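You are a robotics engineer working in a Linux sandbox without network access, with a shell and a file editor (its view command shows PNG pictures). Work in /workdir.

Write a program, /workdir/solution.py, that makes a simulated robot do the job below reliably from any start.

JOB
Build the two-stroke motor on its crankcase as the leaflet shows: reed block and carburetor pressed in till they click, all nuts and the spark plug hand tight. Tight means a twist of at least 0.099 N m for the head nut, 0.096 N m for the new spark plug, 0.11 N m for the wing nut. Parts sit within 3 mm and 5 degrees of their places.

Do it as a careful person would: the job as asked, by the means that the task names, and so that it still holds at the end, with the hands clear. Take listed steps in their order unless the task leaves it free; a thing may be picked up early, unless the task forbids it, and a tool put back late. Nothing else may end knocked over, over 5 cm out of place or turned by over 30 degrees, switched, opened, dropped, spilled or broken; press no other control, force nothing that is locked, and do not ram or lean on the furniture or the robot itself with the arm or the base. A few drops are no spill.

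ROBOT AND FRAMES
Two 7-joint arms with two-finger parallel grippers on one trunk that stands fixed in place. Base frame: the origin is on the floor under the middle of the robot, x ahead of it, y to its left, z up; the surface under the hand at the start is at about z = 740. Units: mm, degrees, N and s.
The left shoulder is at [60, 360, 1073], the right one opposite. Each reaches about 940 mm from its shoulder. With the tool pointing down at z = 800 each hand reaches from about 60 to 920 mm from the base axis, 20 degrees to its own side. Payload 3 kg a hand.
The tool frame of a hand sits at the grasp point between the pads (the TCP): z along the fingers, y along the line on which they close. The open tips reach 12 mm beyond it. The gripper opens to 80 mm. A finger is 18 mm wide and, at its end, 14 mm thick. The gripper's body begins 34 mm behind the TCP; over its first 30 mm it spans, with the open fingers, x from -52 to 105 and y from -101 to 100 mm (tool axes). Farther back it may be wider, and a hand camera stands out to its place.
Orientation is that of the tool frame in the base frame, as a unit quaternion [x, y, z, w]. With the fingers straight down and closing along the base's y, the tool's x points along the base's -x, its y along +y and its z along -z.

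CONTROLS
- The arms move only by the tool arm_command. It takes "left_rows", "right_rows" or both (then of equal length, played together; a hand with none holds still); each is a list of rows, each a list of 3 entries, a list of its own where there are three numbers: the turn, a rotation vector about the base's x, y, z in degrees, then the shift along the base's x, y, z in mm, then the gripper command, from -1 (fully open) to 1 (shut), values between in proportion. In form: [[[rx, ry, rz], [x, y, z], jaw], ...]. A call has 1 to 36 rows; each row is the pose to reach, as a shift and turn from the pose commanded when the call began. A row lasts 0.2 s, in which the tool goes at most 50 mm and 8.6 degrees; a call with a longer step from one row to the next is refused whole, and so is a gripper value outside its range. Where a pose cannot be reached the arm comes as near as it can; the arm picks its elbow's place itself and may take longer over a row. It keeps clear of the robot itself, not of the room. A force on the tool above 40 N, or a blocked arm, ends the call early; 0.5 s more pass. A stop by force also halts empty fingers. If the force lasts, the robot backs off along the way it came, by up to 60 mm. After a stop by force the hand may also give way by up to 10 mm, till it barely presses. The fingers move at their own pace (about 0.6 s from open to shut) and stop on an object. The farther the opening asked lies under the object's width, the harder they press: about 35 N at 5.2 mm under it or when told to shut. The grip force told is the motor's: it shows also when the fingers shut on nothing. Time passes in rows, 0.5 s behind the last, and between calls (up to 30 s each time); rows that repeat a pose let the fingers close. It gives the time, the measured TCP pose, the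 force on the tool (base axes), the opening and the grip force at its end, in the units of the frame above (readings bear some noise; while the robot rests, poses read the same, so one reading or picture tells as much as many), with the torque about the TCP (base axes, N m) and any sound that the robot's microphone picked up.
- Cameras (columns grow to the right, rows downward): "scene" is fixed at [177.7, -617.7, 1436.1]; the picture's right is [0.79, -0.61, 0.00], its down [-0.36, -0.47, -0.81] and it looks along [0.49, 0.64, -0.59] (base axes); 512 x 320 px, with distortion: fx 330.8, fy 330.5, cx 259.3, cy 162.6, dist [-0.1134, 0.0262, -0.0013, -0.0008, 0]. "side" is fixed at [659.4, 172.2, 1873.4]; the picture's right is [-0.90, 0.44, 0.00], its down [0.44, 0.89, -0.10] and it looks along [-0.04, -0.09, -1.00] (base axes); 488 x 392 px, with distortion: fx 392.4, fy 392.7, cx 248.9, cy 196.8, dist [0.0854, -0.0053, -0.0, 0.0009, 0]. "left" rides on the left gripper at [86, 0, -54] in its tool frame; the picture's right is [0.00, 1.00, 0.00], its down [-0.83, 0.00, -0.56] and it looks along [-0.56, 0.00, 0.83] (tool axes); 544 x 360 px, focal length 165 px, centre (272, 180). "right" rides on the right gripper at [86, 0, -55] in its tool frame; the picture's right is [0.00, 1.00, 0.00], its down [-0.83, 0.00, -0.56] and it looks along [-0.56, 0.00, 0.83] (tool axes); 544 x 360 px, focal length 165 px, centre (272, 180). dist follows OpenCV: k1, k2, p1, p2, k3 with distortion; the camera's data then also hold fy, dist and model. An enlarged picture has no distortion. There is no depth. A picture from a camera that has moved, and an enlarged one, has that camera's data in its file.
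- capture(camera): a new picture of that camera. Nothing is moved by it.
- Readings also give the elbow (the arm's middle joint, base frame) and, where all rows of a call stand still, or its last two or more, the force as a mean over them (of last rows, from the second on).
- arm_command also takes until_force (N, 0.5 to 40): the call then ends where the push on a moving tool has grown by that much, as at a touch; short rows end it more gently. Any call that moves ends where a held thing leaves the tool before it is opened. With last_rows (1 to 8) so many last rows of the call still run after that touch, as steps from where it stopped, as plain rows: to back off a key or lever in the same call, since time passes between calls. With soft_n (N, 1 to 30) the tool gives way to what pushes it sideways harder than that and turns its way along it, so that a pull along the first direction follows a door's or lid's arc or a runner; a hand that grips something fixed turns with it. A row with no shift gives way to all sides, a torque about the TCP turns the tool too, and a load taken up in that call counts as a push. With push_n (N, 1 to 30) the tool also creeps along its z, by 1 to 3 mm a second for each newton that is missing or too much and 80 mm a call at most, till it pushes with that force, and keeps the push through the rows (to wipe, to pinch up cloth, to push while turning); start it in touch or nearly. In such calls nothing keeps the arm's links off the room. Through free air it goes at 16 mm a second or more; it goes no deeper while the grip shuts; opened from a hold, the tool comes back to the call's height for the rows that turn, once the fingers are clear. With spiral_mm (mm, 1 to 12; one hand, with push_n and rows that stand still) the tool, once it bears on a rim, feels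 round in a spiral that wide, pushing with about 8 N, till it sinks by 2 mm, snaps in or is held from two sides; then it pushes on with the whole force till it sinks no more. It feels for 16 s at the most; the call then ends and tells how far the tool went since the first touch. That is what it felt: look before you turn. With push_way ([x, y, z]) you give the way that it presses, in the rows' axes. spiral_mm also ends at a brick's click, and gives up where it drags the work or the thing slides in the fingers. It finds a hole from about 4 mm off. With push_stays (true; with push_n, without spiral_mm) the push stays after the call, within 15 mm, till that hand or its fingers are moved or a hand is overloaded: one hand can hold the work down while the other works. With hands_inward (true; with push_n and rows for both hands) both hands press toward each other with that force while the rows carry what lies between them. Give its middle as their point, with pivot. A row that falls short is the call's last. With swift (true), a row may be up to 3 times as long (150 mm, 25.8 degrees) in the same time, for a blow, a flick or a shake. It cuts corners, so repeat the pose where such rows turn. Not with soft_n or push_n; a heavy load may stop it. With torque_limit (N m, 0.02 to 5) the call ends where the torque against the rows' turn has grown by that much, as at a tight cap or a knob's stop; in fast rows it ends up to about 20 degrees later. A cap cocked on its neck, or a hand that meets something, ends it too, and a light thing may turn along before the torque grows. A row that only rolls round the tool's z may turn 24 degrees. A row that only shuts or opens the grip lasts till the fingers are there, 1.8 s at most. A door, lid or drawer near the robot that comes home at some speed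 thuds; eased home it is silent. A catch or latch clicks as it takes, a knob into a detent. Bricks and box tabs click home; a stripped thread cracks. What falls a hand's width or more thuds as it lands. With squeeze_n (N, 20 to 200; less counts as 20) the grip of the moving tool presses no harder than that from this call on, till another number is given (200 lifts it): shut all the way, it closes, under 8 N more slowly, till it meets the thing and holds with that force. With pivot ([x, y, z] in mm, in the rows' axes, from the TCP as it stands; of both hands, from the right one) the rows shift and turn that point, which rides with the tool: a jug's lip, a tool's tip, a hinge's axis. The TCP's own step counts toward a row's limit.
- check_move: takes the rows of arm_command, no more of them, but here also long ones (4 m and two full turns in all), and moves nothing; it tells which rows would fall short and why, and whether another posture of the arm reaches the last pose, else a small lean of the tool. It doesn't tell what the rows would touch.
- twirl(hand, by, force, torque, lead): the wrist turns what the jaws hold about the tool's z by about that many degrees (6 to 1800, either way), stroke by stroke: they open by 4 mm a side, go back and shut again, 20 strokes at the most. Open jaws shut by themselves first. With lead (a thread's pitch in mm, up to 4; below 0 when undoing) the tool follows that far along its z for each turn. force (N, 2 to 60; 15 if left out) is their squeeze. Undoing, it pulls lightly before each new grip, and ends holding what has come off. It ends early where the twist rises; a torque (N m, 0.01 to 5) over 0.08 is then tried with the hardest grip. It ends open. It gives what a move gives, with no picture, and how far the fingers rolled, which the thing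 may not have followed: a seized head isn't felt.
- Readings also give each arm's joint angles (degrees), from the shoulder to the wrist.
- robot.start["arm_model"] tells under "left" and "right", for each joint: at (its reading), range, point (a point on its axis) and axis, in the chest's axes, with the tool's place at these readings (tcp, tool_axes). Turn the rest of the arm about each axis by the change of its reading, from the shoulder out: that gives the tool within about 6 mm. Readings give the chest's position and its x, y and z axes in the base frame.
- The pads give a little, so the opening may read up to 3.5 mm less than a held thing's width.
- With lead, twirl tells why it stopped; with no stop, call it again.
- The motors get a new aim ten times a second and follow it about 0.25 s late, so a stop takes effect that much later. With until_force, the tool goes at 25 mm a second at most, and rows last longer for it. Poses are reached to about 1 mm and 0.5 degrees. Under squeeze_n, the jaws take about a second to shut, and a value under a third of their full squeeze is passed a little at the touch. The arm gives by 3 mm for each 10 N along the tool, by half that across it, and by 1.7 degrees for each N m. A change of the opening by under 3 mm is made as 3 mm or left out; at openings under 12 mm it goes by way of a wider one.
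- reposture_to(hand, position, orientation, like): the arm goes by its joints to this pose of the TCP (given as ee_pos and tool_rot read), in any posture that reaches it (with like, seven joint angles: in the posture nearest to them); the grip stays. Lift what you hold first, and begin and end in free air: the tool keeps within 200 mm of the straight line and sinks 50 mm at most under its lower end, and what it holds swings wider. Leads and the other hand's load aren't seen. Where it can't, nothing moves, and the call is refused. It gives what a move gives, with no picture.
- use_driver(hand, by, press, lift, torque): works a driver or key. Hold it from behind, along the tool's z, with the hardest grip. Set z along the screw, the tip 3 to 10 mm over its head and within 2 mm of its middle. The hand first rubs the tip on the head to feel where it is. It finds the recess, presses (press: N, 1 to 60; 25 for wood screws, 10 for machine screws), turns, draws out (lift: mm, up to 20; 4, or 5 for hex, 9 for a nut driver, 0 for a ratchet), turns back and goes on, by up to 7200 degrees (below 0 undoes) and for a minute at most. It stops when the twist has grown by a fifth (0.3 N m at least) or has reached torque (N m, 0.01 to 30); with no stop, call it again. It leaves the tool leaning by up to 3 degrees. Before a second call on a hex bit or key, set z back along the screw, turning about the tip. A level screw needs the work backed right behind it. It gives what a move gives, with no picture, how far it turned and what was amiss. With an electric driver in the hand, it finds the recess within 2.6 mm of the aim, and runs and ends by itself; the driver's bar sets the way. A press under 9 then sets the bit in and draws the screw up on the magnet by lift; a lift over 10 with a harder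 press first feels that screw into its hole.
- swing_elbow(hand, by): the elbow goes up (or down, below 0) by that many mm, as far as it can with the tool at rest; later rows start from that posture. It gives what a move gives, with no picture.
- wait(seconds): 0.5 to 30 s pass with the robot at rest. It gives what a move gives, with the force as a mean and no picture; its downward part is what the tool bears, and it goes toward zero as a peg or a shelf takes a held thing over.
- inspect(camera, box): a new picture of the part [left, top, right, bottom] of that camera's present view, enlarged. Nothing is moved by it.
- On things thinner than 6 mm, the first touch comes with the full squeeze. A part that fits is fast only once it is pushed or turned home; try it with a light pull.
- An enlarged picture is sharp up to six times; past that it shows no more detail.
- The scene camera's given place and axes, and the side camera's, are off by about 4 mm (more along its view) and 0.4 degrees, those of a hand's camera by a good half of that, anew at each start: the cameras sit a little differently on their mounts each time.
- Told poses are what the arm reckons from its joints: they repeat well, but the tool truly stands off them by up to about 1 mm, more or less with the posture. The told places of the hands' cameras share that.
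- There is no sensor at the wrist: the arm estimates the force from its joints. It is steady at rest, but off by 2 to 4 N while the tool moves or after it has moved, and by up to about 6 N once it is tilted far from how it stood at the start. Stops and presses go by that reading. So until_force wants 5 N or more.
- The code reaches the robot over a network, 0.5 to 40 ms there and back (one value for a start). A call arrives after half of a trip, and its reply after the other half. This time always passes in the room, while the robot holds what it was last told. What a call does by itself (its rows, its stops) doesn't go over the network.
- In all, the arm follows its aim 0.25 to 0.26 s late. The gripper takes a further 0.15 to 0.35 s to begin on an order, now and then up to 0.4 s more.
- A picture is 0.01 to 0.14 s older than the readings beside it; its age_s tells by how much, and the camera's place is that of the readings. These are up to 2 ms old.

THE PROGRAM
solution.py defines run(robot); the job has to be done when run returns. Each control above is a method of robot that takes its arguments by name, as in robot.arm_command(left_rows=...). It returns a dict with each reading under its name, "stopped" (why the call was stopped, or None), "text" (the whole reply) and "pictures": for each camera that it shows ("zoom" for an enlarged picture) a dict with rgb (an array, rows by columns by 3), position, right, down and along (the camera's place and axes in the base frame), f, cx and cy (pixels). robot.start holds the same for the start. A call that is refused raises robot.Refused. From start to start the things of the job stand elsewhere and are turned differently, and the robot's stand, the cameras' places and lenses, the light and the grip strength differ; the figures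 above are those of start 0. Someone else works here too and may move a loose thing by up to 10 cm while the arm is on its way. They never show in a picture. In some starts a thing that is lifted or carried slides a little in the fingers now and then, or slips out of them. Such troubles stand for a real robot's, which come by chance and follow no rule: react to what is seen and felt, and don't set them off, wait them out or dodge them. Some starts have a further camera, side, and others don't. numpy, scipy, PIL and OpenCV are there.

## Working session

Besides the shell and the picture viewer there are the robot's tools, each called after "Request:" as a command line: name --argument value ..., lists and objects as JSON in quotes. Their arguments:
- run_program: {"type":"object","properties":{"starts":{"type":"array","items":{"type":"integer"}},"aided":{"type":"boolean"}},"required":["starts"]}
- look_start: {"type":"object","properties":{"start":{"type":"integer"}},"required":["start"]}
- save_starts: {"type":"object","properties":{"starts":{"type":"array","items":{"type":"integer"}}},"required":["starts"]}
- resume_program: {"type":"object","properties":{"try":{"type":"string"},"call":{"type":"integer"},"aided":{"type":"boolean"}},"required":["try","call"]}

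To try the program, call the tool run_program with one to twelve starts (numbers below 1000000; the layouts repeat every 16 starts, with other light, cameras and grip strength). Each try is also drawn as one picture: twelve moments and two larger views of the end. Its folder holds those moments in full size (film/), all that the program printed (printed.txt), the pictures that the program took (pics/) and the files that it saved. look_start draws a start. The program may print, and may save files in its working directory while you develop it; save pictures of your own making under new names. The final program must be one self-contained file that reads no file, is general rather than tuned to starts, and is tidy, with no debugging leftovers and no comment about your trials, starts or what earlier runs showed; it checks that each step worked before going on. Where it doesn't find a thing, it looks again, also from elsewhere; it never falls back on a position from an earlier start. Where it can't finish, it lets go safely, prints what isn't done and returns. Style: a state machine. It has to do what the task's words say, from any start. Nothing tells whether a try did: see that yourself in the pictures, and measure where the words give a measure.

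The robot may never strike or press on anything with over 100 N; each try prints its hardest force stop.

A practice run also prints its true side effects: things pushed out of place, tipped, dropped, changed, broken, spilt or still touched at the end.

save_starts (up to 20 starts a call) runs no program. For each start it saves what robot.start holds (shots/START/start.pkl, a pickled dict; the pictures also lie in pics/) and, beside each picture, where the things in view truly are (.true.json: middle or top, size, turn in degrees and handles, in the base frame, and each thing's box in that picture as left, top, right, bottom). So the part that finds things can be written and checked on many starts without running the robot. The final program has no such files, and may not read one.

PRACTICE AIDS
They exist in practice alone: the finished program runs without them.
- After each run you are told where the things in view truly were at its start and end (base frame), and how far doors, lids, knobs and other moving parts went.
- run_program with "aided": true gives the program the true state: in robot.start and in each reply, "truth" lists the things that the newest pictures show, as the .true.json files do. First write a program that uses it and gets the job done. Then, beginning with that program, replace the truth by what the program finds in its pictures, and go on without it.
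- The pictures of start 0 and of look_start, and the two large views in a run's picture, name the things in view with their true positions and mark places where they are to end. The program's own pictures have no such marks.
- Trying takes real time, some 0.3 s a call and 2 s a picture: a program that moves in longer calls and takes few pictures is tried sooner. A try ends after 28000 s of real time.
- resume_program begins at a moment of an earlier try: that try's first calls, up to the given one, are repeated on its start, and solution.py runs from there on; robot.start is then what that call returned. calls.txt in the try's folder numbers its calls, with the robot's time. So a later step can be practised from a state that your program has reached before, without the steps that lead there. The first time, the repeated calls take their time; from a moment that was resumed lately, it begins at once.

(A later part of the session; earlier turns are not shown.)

Request:
run_program --starts '[96,97,98,99,103,104,105,106,107,108,110,111]' --aided true

```text
start 96: the program ran to its end; ended at 2051 s after 728 calls; force stops 0; side effects: none; picture: runs/046_start96/film.png
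truly, at the start (base frame, mm): base gasket middle [676.0, 365.0, 761.0], turned -98.0 degrees; finned cylinder middle [785.0, 240.0, 766.0], turned -101.0 degrees; head gasket middle [659.0, 246.0, 761.0], turned -98.0 degrees; cylinder head middle [776.0, 393.0, 754.0], turned -99.0 degrees; head washer middle [607.0, 390.0, 760.0], turned -98.0 degrees; head washer middle [599.0, 340.0, 760.0], turned -98.0 degrees; head washer middle [592.0, 291.0, 760.0], turned -98.0 degrees; head washer middle [585.0, 241.0, 760.0], turned -98.0 degrees; filter dish middle [754.0, -153.0, 745.0], turned -104.0 degrees; pleated filter middle [804.0, -238.0, 754.0], turned -108.0 degrees; filter cover middle [721.0, -350.0, 745.0], turned -101.0 degrees; head nut middle [603.0, -137.0, 746.0], turned -53.0 degrees; head nut middle [674.0, -187.0, 746.0], turned -42.0 degrees; head nut middle [648.0, -97.0, 746.0], turned -31.0 degrees; head nut middle [614.0, -288.0, 746.0], turned -33.0 degrees; new spark plug middle [929.0, -164.0, 789.0], turned -106.0 degrees
truly, at the end (base frame, mm): base gasket middle [735.0, 80.0, 821.0], turned -90.0 degrees; finned cylinder middle [735.0, 88.0, 848.0], turned -90.0 degrees; head gasket middle [735.0, 81.0, 874.0], turned -90.0 degrees; cylinder head middle [736.0, 80.0, 889.0], turned -90.0 degrees; head washer middle [715.0, 53.0, 901.0], turned 6.0 degrees; head washer middle [755.0, 108.0, 901.0], turned 4.0 degrees; head washer middle [715.0, 107.0, 901.0], turned -23.0 degrees; head washer middle [755.0, 54.0, 901.0], turned -37.0 degrees; filter dish middle [735.0, -21.0, 888.0], turned -139.0 degrees; pleated filter middle [735.0, -22.0, 900.0], turned -99.0 degrees; filter cover middle [735.0, -22.0, 912.0], turned -78.0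 degrees; head nut middle [755.0, 53.0, 909.0], turned -42.0 degrees; head nut middle [715.0, 53.0, 909.0], turned -47.0 degrees; head nut middle [715.0, 107.0, 909.0], turned 31.0 degrees; head nut middle [755.0, 107.0, 909.0], turned -33.0 degrees; new spark plug middle [736.0, 80.0, 926.0], turned -135.0 degrees
[486] wing nut: the wing nut isn't where it was
[574] wing nut: stopped in row 4 (right hand): the force on the tool changed by as much as was asked; the commanded pose now lies on the row's line, as far along as the tool got
[728] The motor is built.

start 97: the program ran to its end; ended at 1964 s after 678 calls; force stops 0; side effects: none; picture: runs/046_start97/film.png
truly, at the start (base frame, mm): base gasket middle [705.0, 419.0, 761.0], turned -103.0 degrees; finned cylinder middle [850.0, 202.0, 766.0], turned -77.0 degrees; head gasket middle [677.0, 302.0, 761.0], turned -103.0 degrees; cylinder head middle [827.0, 397.0, 754.0], turned -112.0 degrees; head washer middle [638.0, 451.0, 760.0], turned -103.0 degrees; head washer middle [627.0, 402.0, 760.0], turned -103.0 degrees; head washer middle [615.0, 353.0, 760.0], turned -103.0 degrees; head washer middle [603.0, 305.0, 760.0], turned -103.0 degrees; filter dish middle [741.0, -142.0, 745.0], turned -113.0 degrees; pleated filter middle [722.0, -227.0, 754.0], turned -108.0 degrees; filter cover middle [839.0, -366.0, 745.0], turned -90.0 degrees; head nut middle [640.0, -98.0, 746.0], turned -73.0 degrees; head nut middle [563.0, -69.0, 746.0], turned -38.0 degrees; head nut middle [592.0, -224.0, 746.0], turned -38.0 degrees; head nut middle [660.0, -201.0, 746.0], turned -43.0 degrees; new spark plug middle [844.0, -137.0, 789.0], turned -73.0 degrees
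truly, at the end (base frame, mm): base gasket middle [735.0, 80.0, 821.0], turned 90.0 degrees; finned cylinder middle [735.0, 88.0, 848.0], turned -90.0 degrees; head gasket middle [735.0, 80.0, 874.0], turned -90.0 degrees; cylinder head middle [735.0, 80.0, 889.0], turned 90.0 degrees; head washer middle [755.0, 53.0, 901.0], turned 151.0 degrees; head washer middle [715.0, 107.0, 901.0], turned -31.0 degrees; head washer middle [715.0, 54.0, 901.0], turned 17.0 degrees; head washer middle [755.0, 108.0, 901.0], turned 13.0 degrees; filter dish middle [735.0, -22.0, 889.0], turned -130.0 degrees; pleated filter middle [735.0, -21.0, 900.0], turned -96.0 degrees; filter cover middle [735.0, -22.0, 912.0], turned -33.0 degrees; head nut middle [715.0, 107.0, 909.0], turned -90.0 degrees; head nut middle [755.0, 53.0, 909.0], turned -43.0 degrees; head nut middle [755.0, 107.0, 909.0], turned -33.0 degrees; head nut middle [715.0, 53.0, 909.0], turned -50.0 degrees; new spark plug middle [735.0, 80.0, 926.0], turned -75.0 degrees
[678] The motor is built.

start 98: the program ran to its end; ended at 231 s after 129 calls; force stops 0; side effects: none; picture: runs/046_start98/film.png
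truly, at the start (base frame, mm): base gasket middle [671.0, 407.0, 761.0], turned -91.0 degrees; finned cylinder middle [849.0, 174.0, 766.0], turned -81.0 degrees; head gasket middle [670.0, 287.0, 761.0], turned -91.0 degrees; cylinder head middle [837.0, 307.0, 754.0], turned -114.0 degrees; head washer middle [599.0, 423.0, 760.0], turned -91.0 degrees; head washer middle [598.0, 373.0, 760.0], turned -91.0 degrees; head washer middle [598.0, 323.0, 760.0], turned -91.0 degrees; head washer middle [598.0, 273.0, 760.0], turned -91.0 degrees; filter dish middle [726.0, -142.0, 745.0], turned -101.0 degrees; pleated filter middle [768.0, -219.0, 754.0], turned -87.0 degrees; filter cover middle [736.0, -332.0, 745.0], turned -97.0 degrees; head nut middle [568.0, -81.0, 746.0], turned -113.0 degrees; head nut middle [587.0, -146.0, 746.0], turned -86.0 degrees; head nut middle [652.0, -202.0, 746.0], turned -27.0 degrees; head nut middle [631.0, -304.0, 746.0], turned -61.0 degrees; new spark plug middle [936.0, -177.0, 789.0], turned -124.0 degrees
truly, at the end (base frame, mm): base gasket middle [735.0, 81.0, 821.0], turned -90.0 degrees; finned cylinder middle [735.0, 89.0, 848.0], turned -90.0 degrees; head gasket middle [735.0, 81.0, 874.0], turned -90.0 degrees; cylinder head middle [736.0, 81.0, 889.0], turned -90.0 degrees; head washer middle [599.0, 423.0, 760.0], turned -91.0 degrees; head washer middle [598.0, 373.0, 760.0], turned -91.0 degrees; head washer middle [598.0, 323.0, 760.0], turned -91.0 degrees; head washer middle [598.0, 273.0, 760.0], turned -91.0 degrees; filter dish middle [726.0, -142.0, 745.0], turned -101.0 degrees; pleated filter middle [768.0, -219.0, 754.0], turned -87.0 degrees; filter cover middle [736.0, -332.0, 745.0],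 turned -97.0 degrees; head nut middle [568.0, -81.0, 746.0], turned -113.0 degrees; head nut middle [587.0, -146.0, 746.0], turned -86.0 degrees; head nut middle [652.0, -202.0, 746.0], turned -27.0 degrees; head nut middle [631.0, -304.0, 746.0], turned -61.0 degrees; new spark plug middle [936.0, -177.0, 789.0], turned -124.0 degrees
[127] washer: no hand can get at it
[127] Not done: washer, washer, washer, washer, head nut, head nut, head nut, head nut, spark plug, reed block, carburetor, filter dish, pleated filter, filter cover, wing nut

start 99: the program ran to its end; ended at 2054 s after 717 calls; force stops 0; side effects: none; picture: runs/046_start99/film.png
truly, at the start (base frame, mm): base gasket middle [692.0, 394.0, 761.0], turned -88.0 degrees; finned cylinder middle [800.0, 249.0, 766.0], turned -72.0 degrees; head gasket middle [696.0, 274.0, 761.0], turned -88.0 degrees; cylinder head middle [802.0, 382.0, 754.0], turned -129.0 degrees; head washer middle [620.0, 407.0, 760.0], turned -88.0 degrees; head washer middle [622.0, 357.0, 760.0], turned -88.0 degrees; head washer middle [623.0, 307.0, 760.0], turned -88.0 degrees; head washer middle [625.0, 257.0, 760.0], turned -88.0 degrees; filter dish middle [739.0, -141.0, 745.0], turned -73.0 degrees; pleated filter middle [740.0, -252.0, 754.0], turned -102.0 degrees; filter cover middle [719.0, -332.0, 745.0], turned -85.0 degrees; head nut middle [563.0, -111.0, 746.0], turned -100.0 degrees; head nut middle [578.0, -179.0, 746.0], turned -60.0 degrees; head nut middle [667.0, -229.0, 746.0], turned -50.0 degrees; head nut middle [602.0, -251.0, 746.0], turned -34.0 degrees; new spark plug middle [885.0, -161.0, 789.0], turned -98.0 degrees
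truly, at the end (base frame, mm): base gasket middle [735.0, 80.0, 821.0], turned -90.0 degrees; finned cylinder middle [735.0, 88.0, 848.0], turned -90.0 degrees; head gasket middle [735.0, 80.0, 874.0], turned -90.0 degrees; cylinder head middle [735.0, 80.0, 889.0], turned 90.0 degrees; head washer middle [755.0, 107.0, 901.0], turned 2.0 degrees; head washer middle [715.0, 54.0, 901.0], turned 16.0 degrees; filter dish middle [736.0, -22.0, 888.0], turned -89.0 degrees; pleated filter middle [735.0, -22.0, 900.0], turned -101.0 degrees; filter cover middle [735.0, -22.0, 912.0], turned -58.0 degrees; head nut middle [755.0, 53.0, 909.0], turned -100.0 degrees; head nut middle [715.0, 107.0, 909.0], turned -41.0 degrees; head nut middle [755.0, 107.0, 909.0], turned -32.0 degrees; head nut middle [715.0, 53.0, 909.0], turned -58.0 degrees; new spark plug middle [735.0, 80.0, 926.0], turned -121.0 degrees; reed block middle [735.0, -22.0, 821.0], turned -90.0 degrees; small carburetor middle [735.0, -37.0, 879.0], turned -90.0 degrees
[432] pleated filter: stopped in row 10 (right hand): the held thing left the tool; the commanded pose is now the measured one
[717] The motor is built.

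start 103: the program ran to its end; ended at 2121 s after 762 calls; force stops 0; side effects: none; picture: runs/046_start103/film.png
truly, at the start (base frame, mm): base gasket middle [655.0, 407.0, 761.0], turned -77.0 degrees; finned cylinder middle [815.0, 241.0, 766.0], turned -103.0 degrees; head gasket middle [682.0, 290.0, 761.0], turned -77.0 degrees; cylinder head middle [843.0, 400.0, 754.0], turned -117.0 degrees; head washer middle [582.0, 405.0, 760.0], turned -77.0 degrees; head washer middle [593.0, 357.0, 760.0], turned -77.0 degrees; filter dish middle [849.0, -83.0, 745.0], turned -81.0 degrees; pleated filter middle [740.0, -201.0, 754.0], turned -73.0 degrees; filter cover middle [743.0, -375.0, 745.0], turned -80.0 degrees; head nut middle [621.0, -161.0, 746.0], turned -63.0 degrees; head nut middle [610.0, -212.0, 746.0], turned -86.0 degrees; head nut middle [701.0, -108.0, 746.0], turned -49.0 degrees; head nut middle [652.0, -283.0, 746.0], turned -65.0 degrees; new spark plug middle [879.0, -196.0, 789.0], turned -100.0 degrees; reed block middle [867.0, -261.0, 766.0], turned -100.0 degrees; small carburetor middle [851.0, -347.0, 804.0], turned -100.0 degrees
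truly, at the end (base frame, mm): base gasket middle [735.0, 81.0, 821.0], turned -89.0 degrees; finned cylinder middle [735.0, 89.0, 848.0], turned -90.0 degrees; head gasket middle [735.0, 81.0, 874.0], turned -90.0 degrees; cylinder head middle [735.0, 81.0, 889.0], turned 90.0 degrees; filter dish middle [735.0, -21.0, 889.0], turned -131.0 degrees; pleated filter middle [735.0, -22.0, 900.0], turned -64.0 degrees; filter cover middle [734.0, -22.0, 912.0], turned -56.0 degrees; head nut middle [755.0, 53.0, 909.0], turned -43.0 degrees; head nut middle [715.0, 107.0, 909.0], turned -90.0 degrees; head nut middle [715.0, 53.0, 909.0], turned -110.0 degrees; head nut middle [755.0, 107.0, 909.0], turned -34.0 degrees; new spark plug middle [735.0, 81.0, 926.0], turned -120.0 degrees; reed block middle [735.0, -22.0, 821.0], turned 88.0 degrees; small carburetor middle [735.0, -36.0, 879.0], turned -91.0 degrees; wing nut middle [735.0, -22.0, 926.0], turned 107.0 degrees; gasket board middle [641.0, 342.0, 750.0], turned -77.0 degrees
[251] head nut: the head nut isn't where it was
[570] wing nut: stopped in row 4 (right hand): the force on the tool changed by as much as was asked; the commanded pose now lies on the row's line, as far along as the tool got
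[762] The motor is built.

start 104: the program ran to its end; ended at 1919 s after 669 calls; force stops 0; side effects: none; picture: runs/046_start104/film.png
truly, at the start (base frame, mm): base gasket middle [695.0, 378.0, 761.0], turned -96.0 degrees; finned cylinder middle [825.0, 205.0, 766.0], turned -62.0 degrees; head gasket middle [684.0, 258.0, 761.0], turned -96.0 degrees; cylinder head middle [830.0, 391.0, 754.0], turned -116.0 degrees; head washer middle [620.0, 350.0, 760.0], turned -96.0 degrees; head washer middle [615.0, 300.0, 760.0], turned -96.0 degrees; head washer middle [611.0, 251.0, 760.0], turned -96.0 degrees; filter dish middle [747.0, -147.0, 745.0], turned -92.0 degrees; pleated filter middle [717.0, -242.0, 754.0], turned -104.0 degrees; filter cover middle [744.0, -323.0, 745.0], turned -83.0 degrees; head nut middle [604.0, -142.0, 746.0], turned -97.0 degrees; head nut middle [610.0, -201.0, 746.0], turned -70.0 degrees; head nut middle [648.0, -104.0, 746.0], turned -42.0 degrees; head nut middle [575.0, -262.0, 746.0], turned -39.0 degrees; new spark plug middle [827.0, -199.0, 789.0], turned -78.0 degrees; reed block middle [841.0, -263.0, 766.0], turned -78.0 degrees
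truly, at the end (base frame, mm): base gasket middle [735.0, 80.0, 821.0], turned -91.0 degrees; finned cylinder middle [735.0, 88.0, 848.0], turned -90.0 degrees; head gasket middle [735.0, 80.0, 874.0], turned -90.0 degrees; cylinder head middle [735.0, 80.0, 889.0], turned 90.0 degrees; filter dish middle [735.0, -23.0, 888.0], turned -38.0 degrees; pleated filter middle [736.0, -22.0, 900.0], turned -95.0 degrees; filter cover middle [736.0, -22.0, 912.0], turned -60.0 degrees; head nut middle [755.0, 53.0, 909.0], turned -103.0 degrees; head nut middle [755.0, 107.0, 909.0], turned -34.0 degrees; head nut middle [715.0, 107.0, 909.0], turned -91.0 degrees; head nut middle [715.0, 53.0, 909.0], turned -49.0 degrees; new spark plug middle [735.0, 80.0, 926.0], turned -15.0 degrees; reed block middle [735.0, -22.0, 821.0], turned 88.0 degrees; small carburetor middle [734.0, -37.0, 879.0], turned -94.0 degrees; wing nut middle [735.0, -22.0, 926.0], turned 108.0 degrees
[669] The motor is built.

start 105: the program ran to its end; ended at 1985 s after 692 calls; force stops 0; side effects: none; picture: runs/046_start105/film.png
truly, at the start (base frame, mm): base gasket middle [713.0, 374.0, 761.0], turned -95.0 degrees; finned cylinder middle [829.0, 232.0, 766.0], turned -103.0 degrees; head gasket middle [703.0, 254.0, 761.0], turned -95.0 degrees; cylinder head middle [819.0, 400.0, 754.0], turned -106.0 degrees; head washer middle [642.0, 395.0, 760.0], turned -95.0 degrees; head washer middle [638.0, 345.0, 760.0], turned -95.0 degrees; head washer middle [634.0, 295.0, 760.0], turned -95.0 degrees; head washer middle [630.0, 245.0, 760.0], turned -95.0 degrees; filter dish middle [751.0, -133.0, 745.0], turned -104.0 degrees; pleated filter middle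 [791.0, -213.0, 754.0], turned -89.0 degrees; filter cover middle [778.0, -375.0, 745.0], turned -108.0 degrees; head nut middle [574.0, -88.0, 746.0], turned -113.0 degrees; head nut middle [613.0, -68.0, 746.0], turned -50.0 degrees; head nut middle [583.0, -207.0, 746.0], turned -42.0 degrees; head nut middle [632.0, -186.0, 746.0], turned -34.0 degrees; new spark plug middle [878.0, -142.0, 789.0], turned -92.0 degrees
truly, at the end (base frame, mm): base gasket middle [735.0, 80.0, 821.0], turned -90.0 degrees; finned cylinder middle [735.0, 88.0, 848.0], turned -90.0 degrees; head gasket middle [735.0, 81.0, 874.0], turned -90.0 degrees; cylinder head middle [736.0, 80.0, 889.0], turned 90.0 degrees; head washer middle [755.0, 107.0, 901.0], turned 10.0 degrees; head washer middle [715.0, 107.0, 901.0], turned -21.0 degrees; head washer middle [755.0, 53.0, 901.0], turned -36.0 degrees; filter dish middle [735.0, -21.0, 889.0], turned -139.0 degrees; pleated filter middle [735.0, -22.0, 900.0], turned -80.0 degrees; filter cover middle [735.0, -22.0, 912.0], turned 7.0 degrees; head nut middle [755.0, 107.0, 909.0], turned -94.0 degrees; head nut middle [715.0, 107.0, 909.0], turned -87.0 degrees; head nut middle [755.0, 53.0, 909.0], turned -63.0 degrees; head nut middle [715.0, 53.0, 909.0], turned -48.0 degrees; new spark plug middle [736.0, 80.0, 926.0], turned -121.0 degrees; reed block middle [735.0, -22.0, 821.0], turned 89.0 degrees
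[287] head nut: it isn't between the fingers
[692] The motor is built.

start 106: the program did not end by itself; ended at 71 s after 46 calls; force stops 0; side effects: none; picture: runs/046_start106/film.png
truly, at the start (base frame, mm): base gasket middle [699.0, 394.0, 761.0], turned -95.0 degrees; finned cylinder middle [820.0, 229.0, 766.0], turned -79.0 degrees; head gasket middle [689.0, 275.0, 761.0], turned -95.0 degrees; cylinder head middle [811.0, 385.0, 754.0], turned -108.0 degrees; head washer middle [629.0, 415.0, 760.0], turned -95.0 degrees; head washer middle [624.0, 365.0, 760.0], turned -95.0 degrees; head washer middle [620.0, 316.0, 760.0], turned -95.0 degrees; head washer middle [616.0, 266.0, 760.0], turned -95.0 degrees; filter dish middle [738.0, -151.0, 745.0], turned -93.0 degrees; pleated filter middle [731.0, -244.0, 754.0], turned -82.0 degrees; filter cover middle [743.0, -357.0, 745.0], turned -59.0 degrees; head nut middle [549.0, -47.0, 746.0], turned -99.0 degrees; head nut middle [579.0, -126.0, 746.0], turned -87.0 degrees; head nut middle [650.0, -198.0, 746.0], turned -33.0 degrees; head nut middle [626.0, -251.0, 746.0], turned -38.0 degrees; new spark plug middle [871.0, -139.0, 789.0], turned -93.0 degrees
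truly, at the end (base frame, mm): base gasket middle [699.0, 394.0, 761.0], turned -95.0 degrees; finned cylinder middle [820.0, 229.0, 766.0], turned -79.0 degrees; head gasket middle [689.0, 275.0, 761.0], turned -95.0 degrees; cylinder head middle [811.0, 385.0, 754.0], turned -108.0 degrees; head washer middle [629.0, 415.0, 760.0], turned -95.0 degrees; head washer middle [624.0, 365.0, 760.0], turned -95.0 degrees; head washer middle [620.0, 316.0, 760.0], turned -95.0 degrees; head washer middle [616.0, 266.0, 760.0], turned -95.0 degrees; filter dish middle [738.0, -151.0, 745.0], turned -93.0 degrees; pleated filter middle [731.0, -244.0, 754.0], turned -82.0 degrees; filter cover middle [743.0, -357.0, 745.0], turned -59.0 degrees; head nut middle [549.0, -47.0, 746.0], turned -99.0 degrees; head nut middle [579.0, -126.0, 746.0], turned -87.0 degrees; head nut middle [650.0, -198.0, 746.0], turned -33.0 degrees; head nut middle [626.0, -251.0, 746.0], turned -38.0 degrees; new spark plug middle [871.0, -139.0, 789.0], turned -93.0 degrees

start 107: the program ran to its end; ended at 1970 s after 687 calls; force stops 0; side effects: none; picture: runs/046_start107/film.png
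truly, at the start (base frame, mm): base gasket middle [687.0, 360.0, 761.0], turned -76.0 degrees; finned cylinder middle [859.0, 226.0, 766.0], turned -85.0 degrees; head gasket middle [716.0, 243.0, 761.0], turned -76.0 degrees; cylinder head middle [848.0, 409.0, 754.0], turned -58.0 degrees; head washer middle [613.0, 357.0, 760.0], turned -76.0 degrees; head washer middle [625.0, 308.0, 760.0], turned -76.0 degrees; head washer middle [638.0, 260.0, 760.0], turned -76.0 degrees; head washer middle [650.0, 211.0, 760.0], turned -76.0 degrees; filter dish middle [743.0, -148.0, 745.0], turned -61.0 degrees; pleated filter middle [744.0, -230.0, 754.0], turned -92.0 degrees; filter cover middle [746.0, -329.0, 745.0], turned -89.0 degrees; head nut middle [573.0, -71.0, 746.0], turned -59.0 degrees; head nut middle [656.0, -173.0, 746.0], turned -62.0 degrees; head nut middle [690.0, -231.0, 746.0], turned -82.0 degrees; head nut middle [588.0, -231.0, 746.0], turned -53.0 degrees; new spark plug middle [896.0, -180.0, 789.0], turned -113.0 degrees
truly, at the end (base frame, mm): base gasket middle [735.0, 80.0, 821.0], turned -90.0 degrees; finned cylinder middle [735.0, 88.0, 848.0], turned -90.0 degrees; head gasket middle [735.0, 80.0, 874.0], turned -90.0 degrees; cylinder head middle [735.0, 80.0, 889.0], turned -90.0 degrees; head washer middle [715.0, 53.0, 901.0], turned 13.0 degrees; head washer middle [755.0, 107.0, 901.0], turned 13.0 degrees; head washer middle [755.0, 53.0, 901.0], turned -31.0 degrees; filter dish middle [736.0, -22.0, 888.0], turned -78.0 degrees; pleated filter middle [736.0, -22.0, 900.0], turned -83.0 degrees; filter cover middle [735.0, -23.0, 912.0], turned -65.0 degrees; head nut middle [755.0, 53.0, 909.0], turned -42.0 degrees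; head nut middle [715.0, 53.0, 909.0], turned -49.0 degrees; head nut middle [755.0, 107.0, 909.0], turned -40.0 degrees; head nut middle [715.0, 107.0, 909.0], turned -30.0 degrees; new spark plug middle [735.0, 80.0, 926.0], turned -136.0 degrees; reed block middle [735.0, -22.0, 820.0], turned -89.0 degrees
[687] The motor is built.

start 108: the program ran to its end; ended at 2094 s after 788 calls; force stops 2, the hardest at 40 N; side effects: none; picture: runs/046_start108/film.png
truly, at the start (base frame, mm): base gasket middle [652.0, 380.0, 761.0], turned -88.0 degrees; finned cylinder middle [822.0, 264.0, 766.0], turned -61.0 degrees; head gasket middle [656.0, 260.0, 761.0], turned -88.0 degrees; cylinder head middle [773.0, 421.0, 754.0], turned -92.0 degrees; head washer middle [579.0, 392.0, 760.0], turned -88.0 degrees; head washer middle [581.0, 342.0, 760.0], turned -88.0 degrees; head washer middle [583.0, 292.0, 760.0], turned -88.0 degrees; head washer middle [585.0, 242.0, 760.0], turned -88.0 degrees; filter dish middle [742.0, -140.0, 745.0], turned -98.0 degrees; pleated filter middle [740.0, -216.0, 754.0], turned -92.0 degrees; filter cover middle [728.0, -322.0, 745.0], turned -95.0 degrees; head nut middle [641.0, -9.0, 746.0], turned -108.0 degrees; head nut middle [680.0, -180.0, 746.0], turned -49.0 degrees; head nut middle [671.0, -132.0, 746.0], turned -49.0 degrees; head nut middle [628.0, -171.0, 746.0], turned -10.0 degrees; new spark plug middle [837.0, -179.0, 789.0], turned -85.0 degrees
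truly, at the end (base frame, mm): base gasket middle [735.0, 81.0, 821.0], turned -90.0 degrees; finned cylinder middle [735.0, 89.0, 848.0], turned -90.0 degrees; head gasket middle [735.0, 81.0, 874.0], turned -90.0 degrees; cylinder head middle [735.0, 81.0, 889.0], turned -90.0 degrees; head washer middle [715.0, 108.0, 901.0], turned -35.0 degrees; head washer middle [715.0, 53.0, 901.0], turned 17.0 degrees; head washer middle [755.0, 107.0, 901.0], turned 16.0 degrees; head washer middle [755.0, 53.0, 901.0], turned -48.0 degrees; filter dish middle [736.0, -22.0, 889.0], turned -116.0 degrees; pleated filter middle [736.0, -22.0, 900.0], turned -82.0 degrees; filter cover middle [735.0, -22.0, 912.0], turned 5.0 degrees; head nut middle [755.0, 53.0, 909.0], turned -166.0 degrees; head nut middle [715.0, 53.0, 909.0], turned -51.0 degrees; head nut middle [755.0, 107.0, 909.0], turned -95.0 degrees; head nut middle [715.0, 107.0, 909.0], turned 30.0 degrees; new spark plug middle [735.0, 81.0, 926.0], turned -45.0 degrees
[88] cylinder: it isn't down on its seat
[278] head nut: it doesn't find its way in
[281] head nut: stopped in row 2 (left hand): the force on the tool passed its limit at 40 N (the readings are from after the stop); the commanded pose is now the measured one
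[291] head nut: it doesn't find its way in
[316] head nut: it doesn't find its way in
[319] head nut: stopped in row 2 (left hand): the force on the tool passed its limit at 40 N (the readings are from after the stop); the commanded pose is now the measured one
[322] head nut: stopped in row 3 (left hand): the held thing left the tool; the commanded pose is now the measured one
[788] The motor is built.

start 110: the program ran to its end; ended at 467 s after 250 calls; force stops 0; side effects: none; picture: runs/046_start110/film.png
truly, at the start (base frame, mm): base gasket middle [721.0, 413.0, 761.0], turned -98.0 degrees; finned cylinder middle [836.0, 249.0, 766.0], turned -65.0 degrees; head gasket middle [704.0, 294.0, 761.0], turned -98.0 degrees; cylinder head middle [850.0, 364.0, 754.0], turned -78.0 degrees; head washer middle [652.0, 438.0, 760.0], turned -98.0 degrees; head washer middle [645.0, 389.0, 760.0], turned -98.0 degrees; head washer middle [631.0, 290.0, 760.0], turned -98.0 degrees; filter dish middle [722.0, -122.0, 745.0], turned -95.0 degrees; pleated filter middle [726.0, -238.0, 754.0], turned -109.0 degrees; filter cover middle [740.0, -342.0, 745.0], turned -123.0 degrees; head nut middle [608.0, -101.0, 746.0], turned -83.0 degrees; head nut middle [667.0, -150.0, 746.0], turned -41.0 degrees; head nut middle [631.0, -226.0, 746.0], turned -47.0 degrees; head nut middle [665.0, -286.0, 746.0], turned -68.0 degrees; new spark plug middle [867.0, -131.0, 789.0], turned -95.0 degrees; reed block middle [861.0, -197.0, 766.0], turned -95.0 degrees
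truly, at the end (base frame, mm): base gasket middle [735.0, 80.0, 821.0], turned -90.0 degrees; finned cylinder middle [735.0, 88.0, 848.0], turned -90.0 degrees; head gasket middle [735.0, 80.0, 874.0], turned -90.0 degrees; cylinder head middle [734.0, 80.0, 889.0], turned -90.0 degrees; head washer middle [755.0, 53.0, 901.0], turned 157.0 degrees; head washer middle [755.0, 107.0, 901.0], turned -142.0 degrees; head washer middle [667.0, 212.0, 742.0], turned -83.0 degrees; filter dish middle [722.0, -122.0, 745.0], turned -95.0 degrees; pleated filter middle [726.0, -238.0, 754.0], turned -109.0 degrees; filter cover middle [740.0, -342.0, 745.0], turned -123.0 degrees; head nut middle [608.0, -101.0, 746.0], turned -83.0 degrees; head nut middle [667.0, -150.0, 746.0], turned -41.0 degrees; head nut middle [631.0, -226.0, 746.0], turned -47.0 degrees; head nut middle [665.0, -286.0, 746.0], turned -68.0 degrees; new spark plug middle [867.0, -131.0, 789.0], turned -95.0 degrees; reed block middle [861.0, -197.0, 766.0], turned -95.0 degrees
[74] cylinder: stopped in row 4 (left hand): the held thing left the tool; the commanded pose is now the measured one
[188] washer: stopped in row 11 (left hand): the held thing left the tool; the commanded pose is now the measured one
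[248] washer: no hand can get at it
[248] Not done: washer, head nut, head nut, head nut, head nut, spark plug, reed block, carburetor, filter dish, pleated filter, filter cover, wing nut

start 111: the program ran to its end; ended at 1278 s after 490 calls; force stops 0; side effects: none; picture: runs/046_start111/film.png
truly, at the start (base frame, mm): base gasket middle [685.0, 410.0, 761.0], turned -104.0 degrees; finned cylinder middle [833.0, 266.0, 766.0], turned -80.0 degrees; head gasket middle [655.0, 293.0, 761.0], turned -104.0 degrees; cylinder head middle [842.0, 396.0, 754.0], turned -66.0 degrees; head washer middle [619.0, 442.0, 760.0], turned -104.0 degrees; head washer middle [607.0, 394.0, 760.0], turned -104.0 degrees; head washer middle [594.0, 345.0, 760.0], turned -104.0 degrees; head washer middle [582.0, 297.0, 760.0], turned -104.0 degrees; filter dish middle [738.0, -162.0, 745.0], turned -79.0 degrees; pleated filter middle [745.0, -283.0, 754.0], turned -106.0 degrees; filter cover middle [772.0, -363.0, 745.0], turned -99.0 degrees; head nut middle [646.0, -145.0, 746.0], turned -63.0 degrees; head nut middle [563.0, -103.0, 746.0], turned -60.0 degrees; head nut middle [607.0, -108.0, 746.0], turned -42.0 degrees; head nut middle [734.0, -223.0, 746.0], turned -68.0 degrees; new spark plug middle [858.0, -127.0, 789.0], turned -101.0 degrees
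truly, at the end (base frame, mm): base gasket middle [735.0, 80.0, 821.0], turned 90.0 degrees; finned cylinder middle [735.0, 88.0, 848.0], turned -90.0 degrees; head gasket middle [736.0, 80.0, 874.0], turned -90.0 degrees; cylinder head middle [735.0, 80.0, 889.0], turned -90.0 degrees; head washer middle [755.0, 53.0, 901.0], turned 150.0 degrees; head washer middle [715.0, 53.0, 901.0], turned 38.0 degrees; head washer middle [715.0, 107.0, 901.0], turned -33.0 degrees; head washer middle [755.0, 107.0, 901.0], turned 57.0 degrees; filter dish middle [738.0, -162.0, 745.0], turned -79.0 degrees; pleated filter middle [745.0, -283.0, 754.0], turned -106.0 degrees; filter cover middle [772.0, -363.0, 745.0], turned -99.0 degrees; head nut middle [677.0, -31.0, 752.0], turned 46.0 degrees; head nut middle [654.0, -95.0, 747.0], turned -124.0 degrees; head nut middle [755.0, 53.0, 909.0], turned -46.0 degrees; head nut middle [715.0, 107.0, 909.0], turned -153.0 degrees; new spark plug middle [858.0, -127.0, 789.0], turned -101.0 degrees
[117] cylinder head: stopped in row 10 (left hand): the held thing left the tool; the commanded pose is now the measured one
[146] cylinder head: stopped in row 3 (left hand): the held thing left the tool; the commanded pose is now the measured one
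[304] head nut: stopped in row 10 (left hand): the held thing left the tool; the commanded pose is now the measured one
[336] head nut: stopped in row 10 (left hand): the held thing left the tool; the commanded pose is now the measured one
[378] head nut: it isn't between the fingers
[424] head nut: the head nut isn't where it was
[447] head nut: the head nut isn't where it was
[469] head nut: the head nut isn't where it was
[488] head nut: no hand can get at it
[488] Not done: head nut, head nut, spark plug, reed block, carburetor, filter dish, pleated filter, filter cover, wing nut
```

```bash
cd /workdir; ls dev; wc -l dev/p*.py dev/x_dev.py; ls runs | tail -20; df -h /workdir | tail -1; free -m
```

```text
base0.py
build.py
e0.py
e1.py
ed.py
lay0.pkl
lay1.pkl
lay10.pkl
lay11.pkl
lay12.pkl
lay13.pkl
lay14.pkl
lay15.pkl
lay2.pkl
lay3.pkl
lay4.pkl
lay5.pkl
lay6.pkl
lay7.pkl
lay8.pkl
lay9.pkl
lg.sh
lg2.sh
lib.py
lib2.py
lib3.py
m1.py
m2.py
m3.py
m4.py
m5.py
m6.py
m7.py
measure.py
mklay.py
mont.py
p1_geo.py
p2_view.py
p3_shapes.py
p3b_parts.py
p4_hand.py
p5_plan.py
p5b_find.py
p6_job.py
pic.py
st.py
sv.py
t1.py
t10.py
t11.py
t12.py
t13.py
t14.py
t15.py
t16.py
t17.py
t2.py
t3.py
t4.py
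t5.py
t6.py
t7.py
t8.py
t9.py
wl.sh
x_dev.py
x_survey.py
  190 dev/p1_geo.py
  260 dev/p2_view.py
  125 dev/p3_shapes.py
  108 dev/p3b_parts.py
  209 dev/p4_hand.py
  122 dev/p5_plan.py
   66 dev/p5b_find.py
  609 dev/p6_job.py
   19 dev/pic.py
  122 dev/x_dev.py
 1830 total
041_start0
042_start0
043_start13
043_start4
043_start5
043_start6
044_start5
045_start5
046_start103
046_start104
046_start105
046_start106
046_start107
046_start108
046_start110
046_start111
046_start96
046_start97
046_start98
046_start99
/dev/vda        252G  4.5G   77G   6% /
               total        used        free      shared  buff/cache   available
Mem:            3984         363        3356          13         502        3620
Swap:              0           0           0
```

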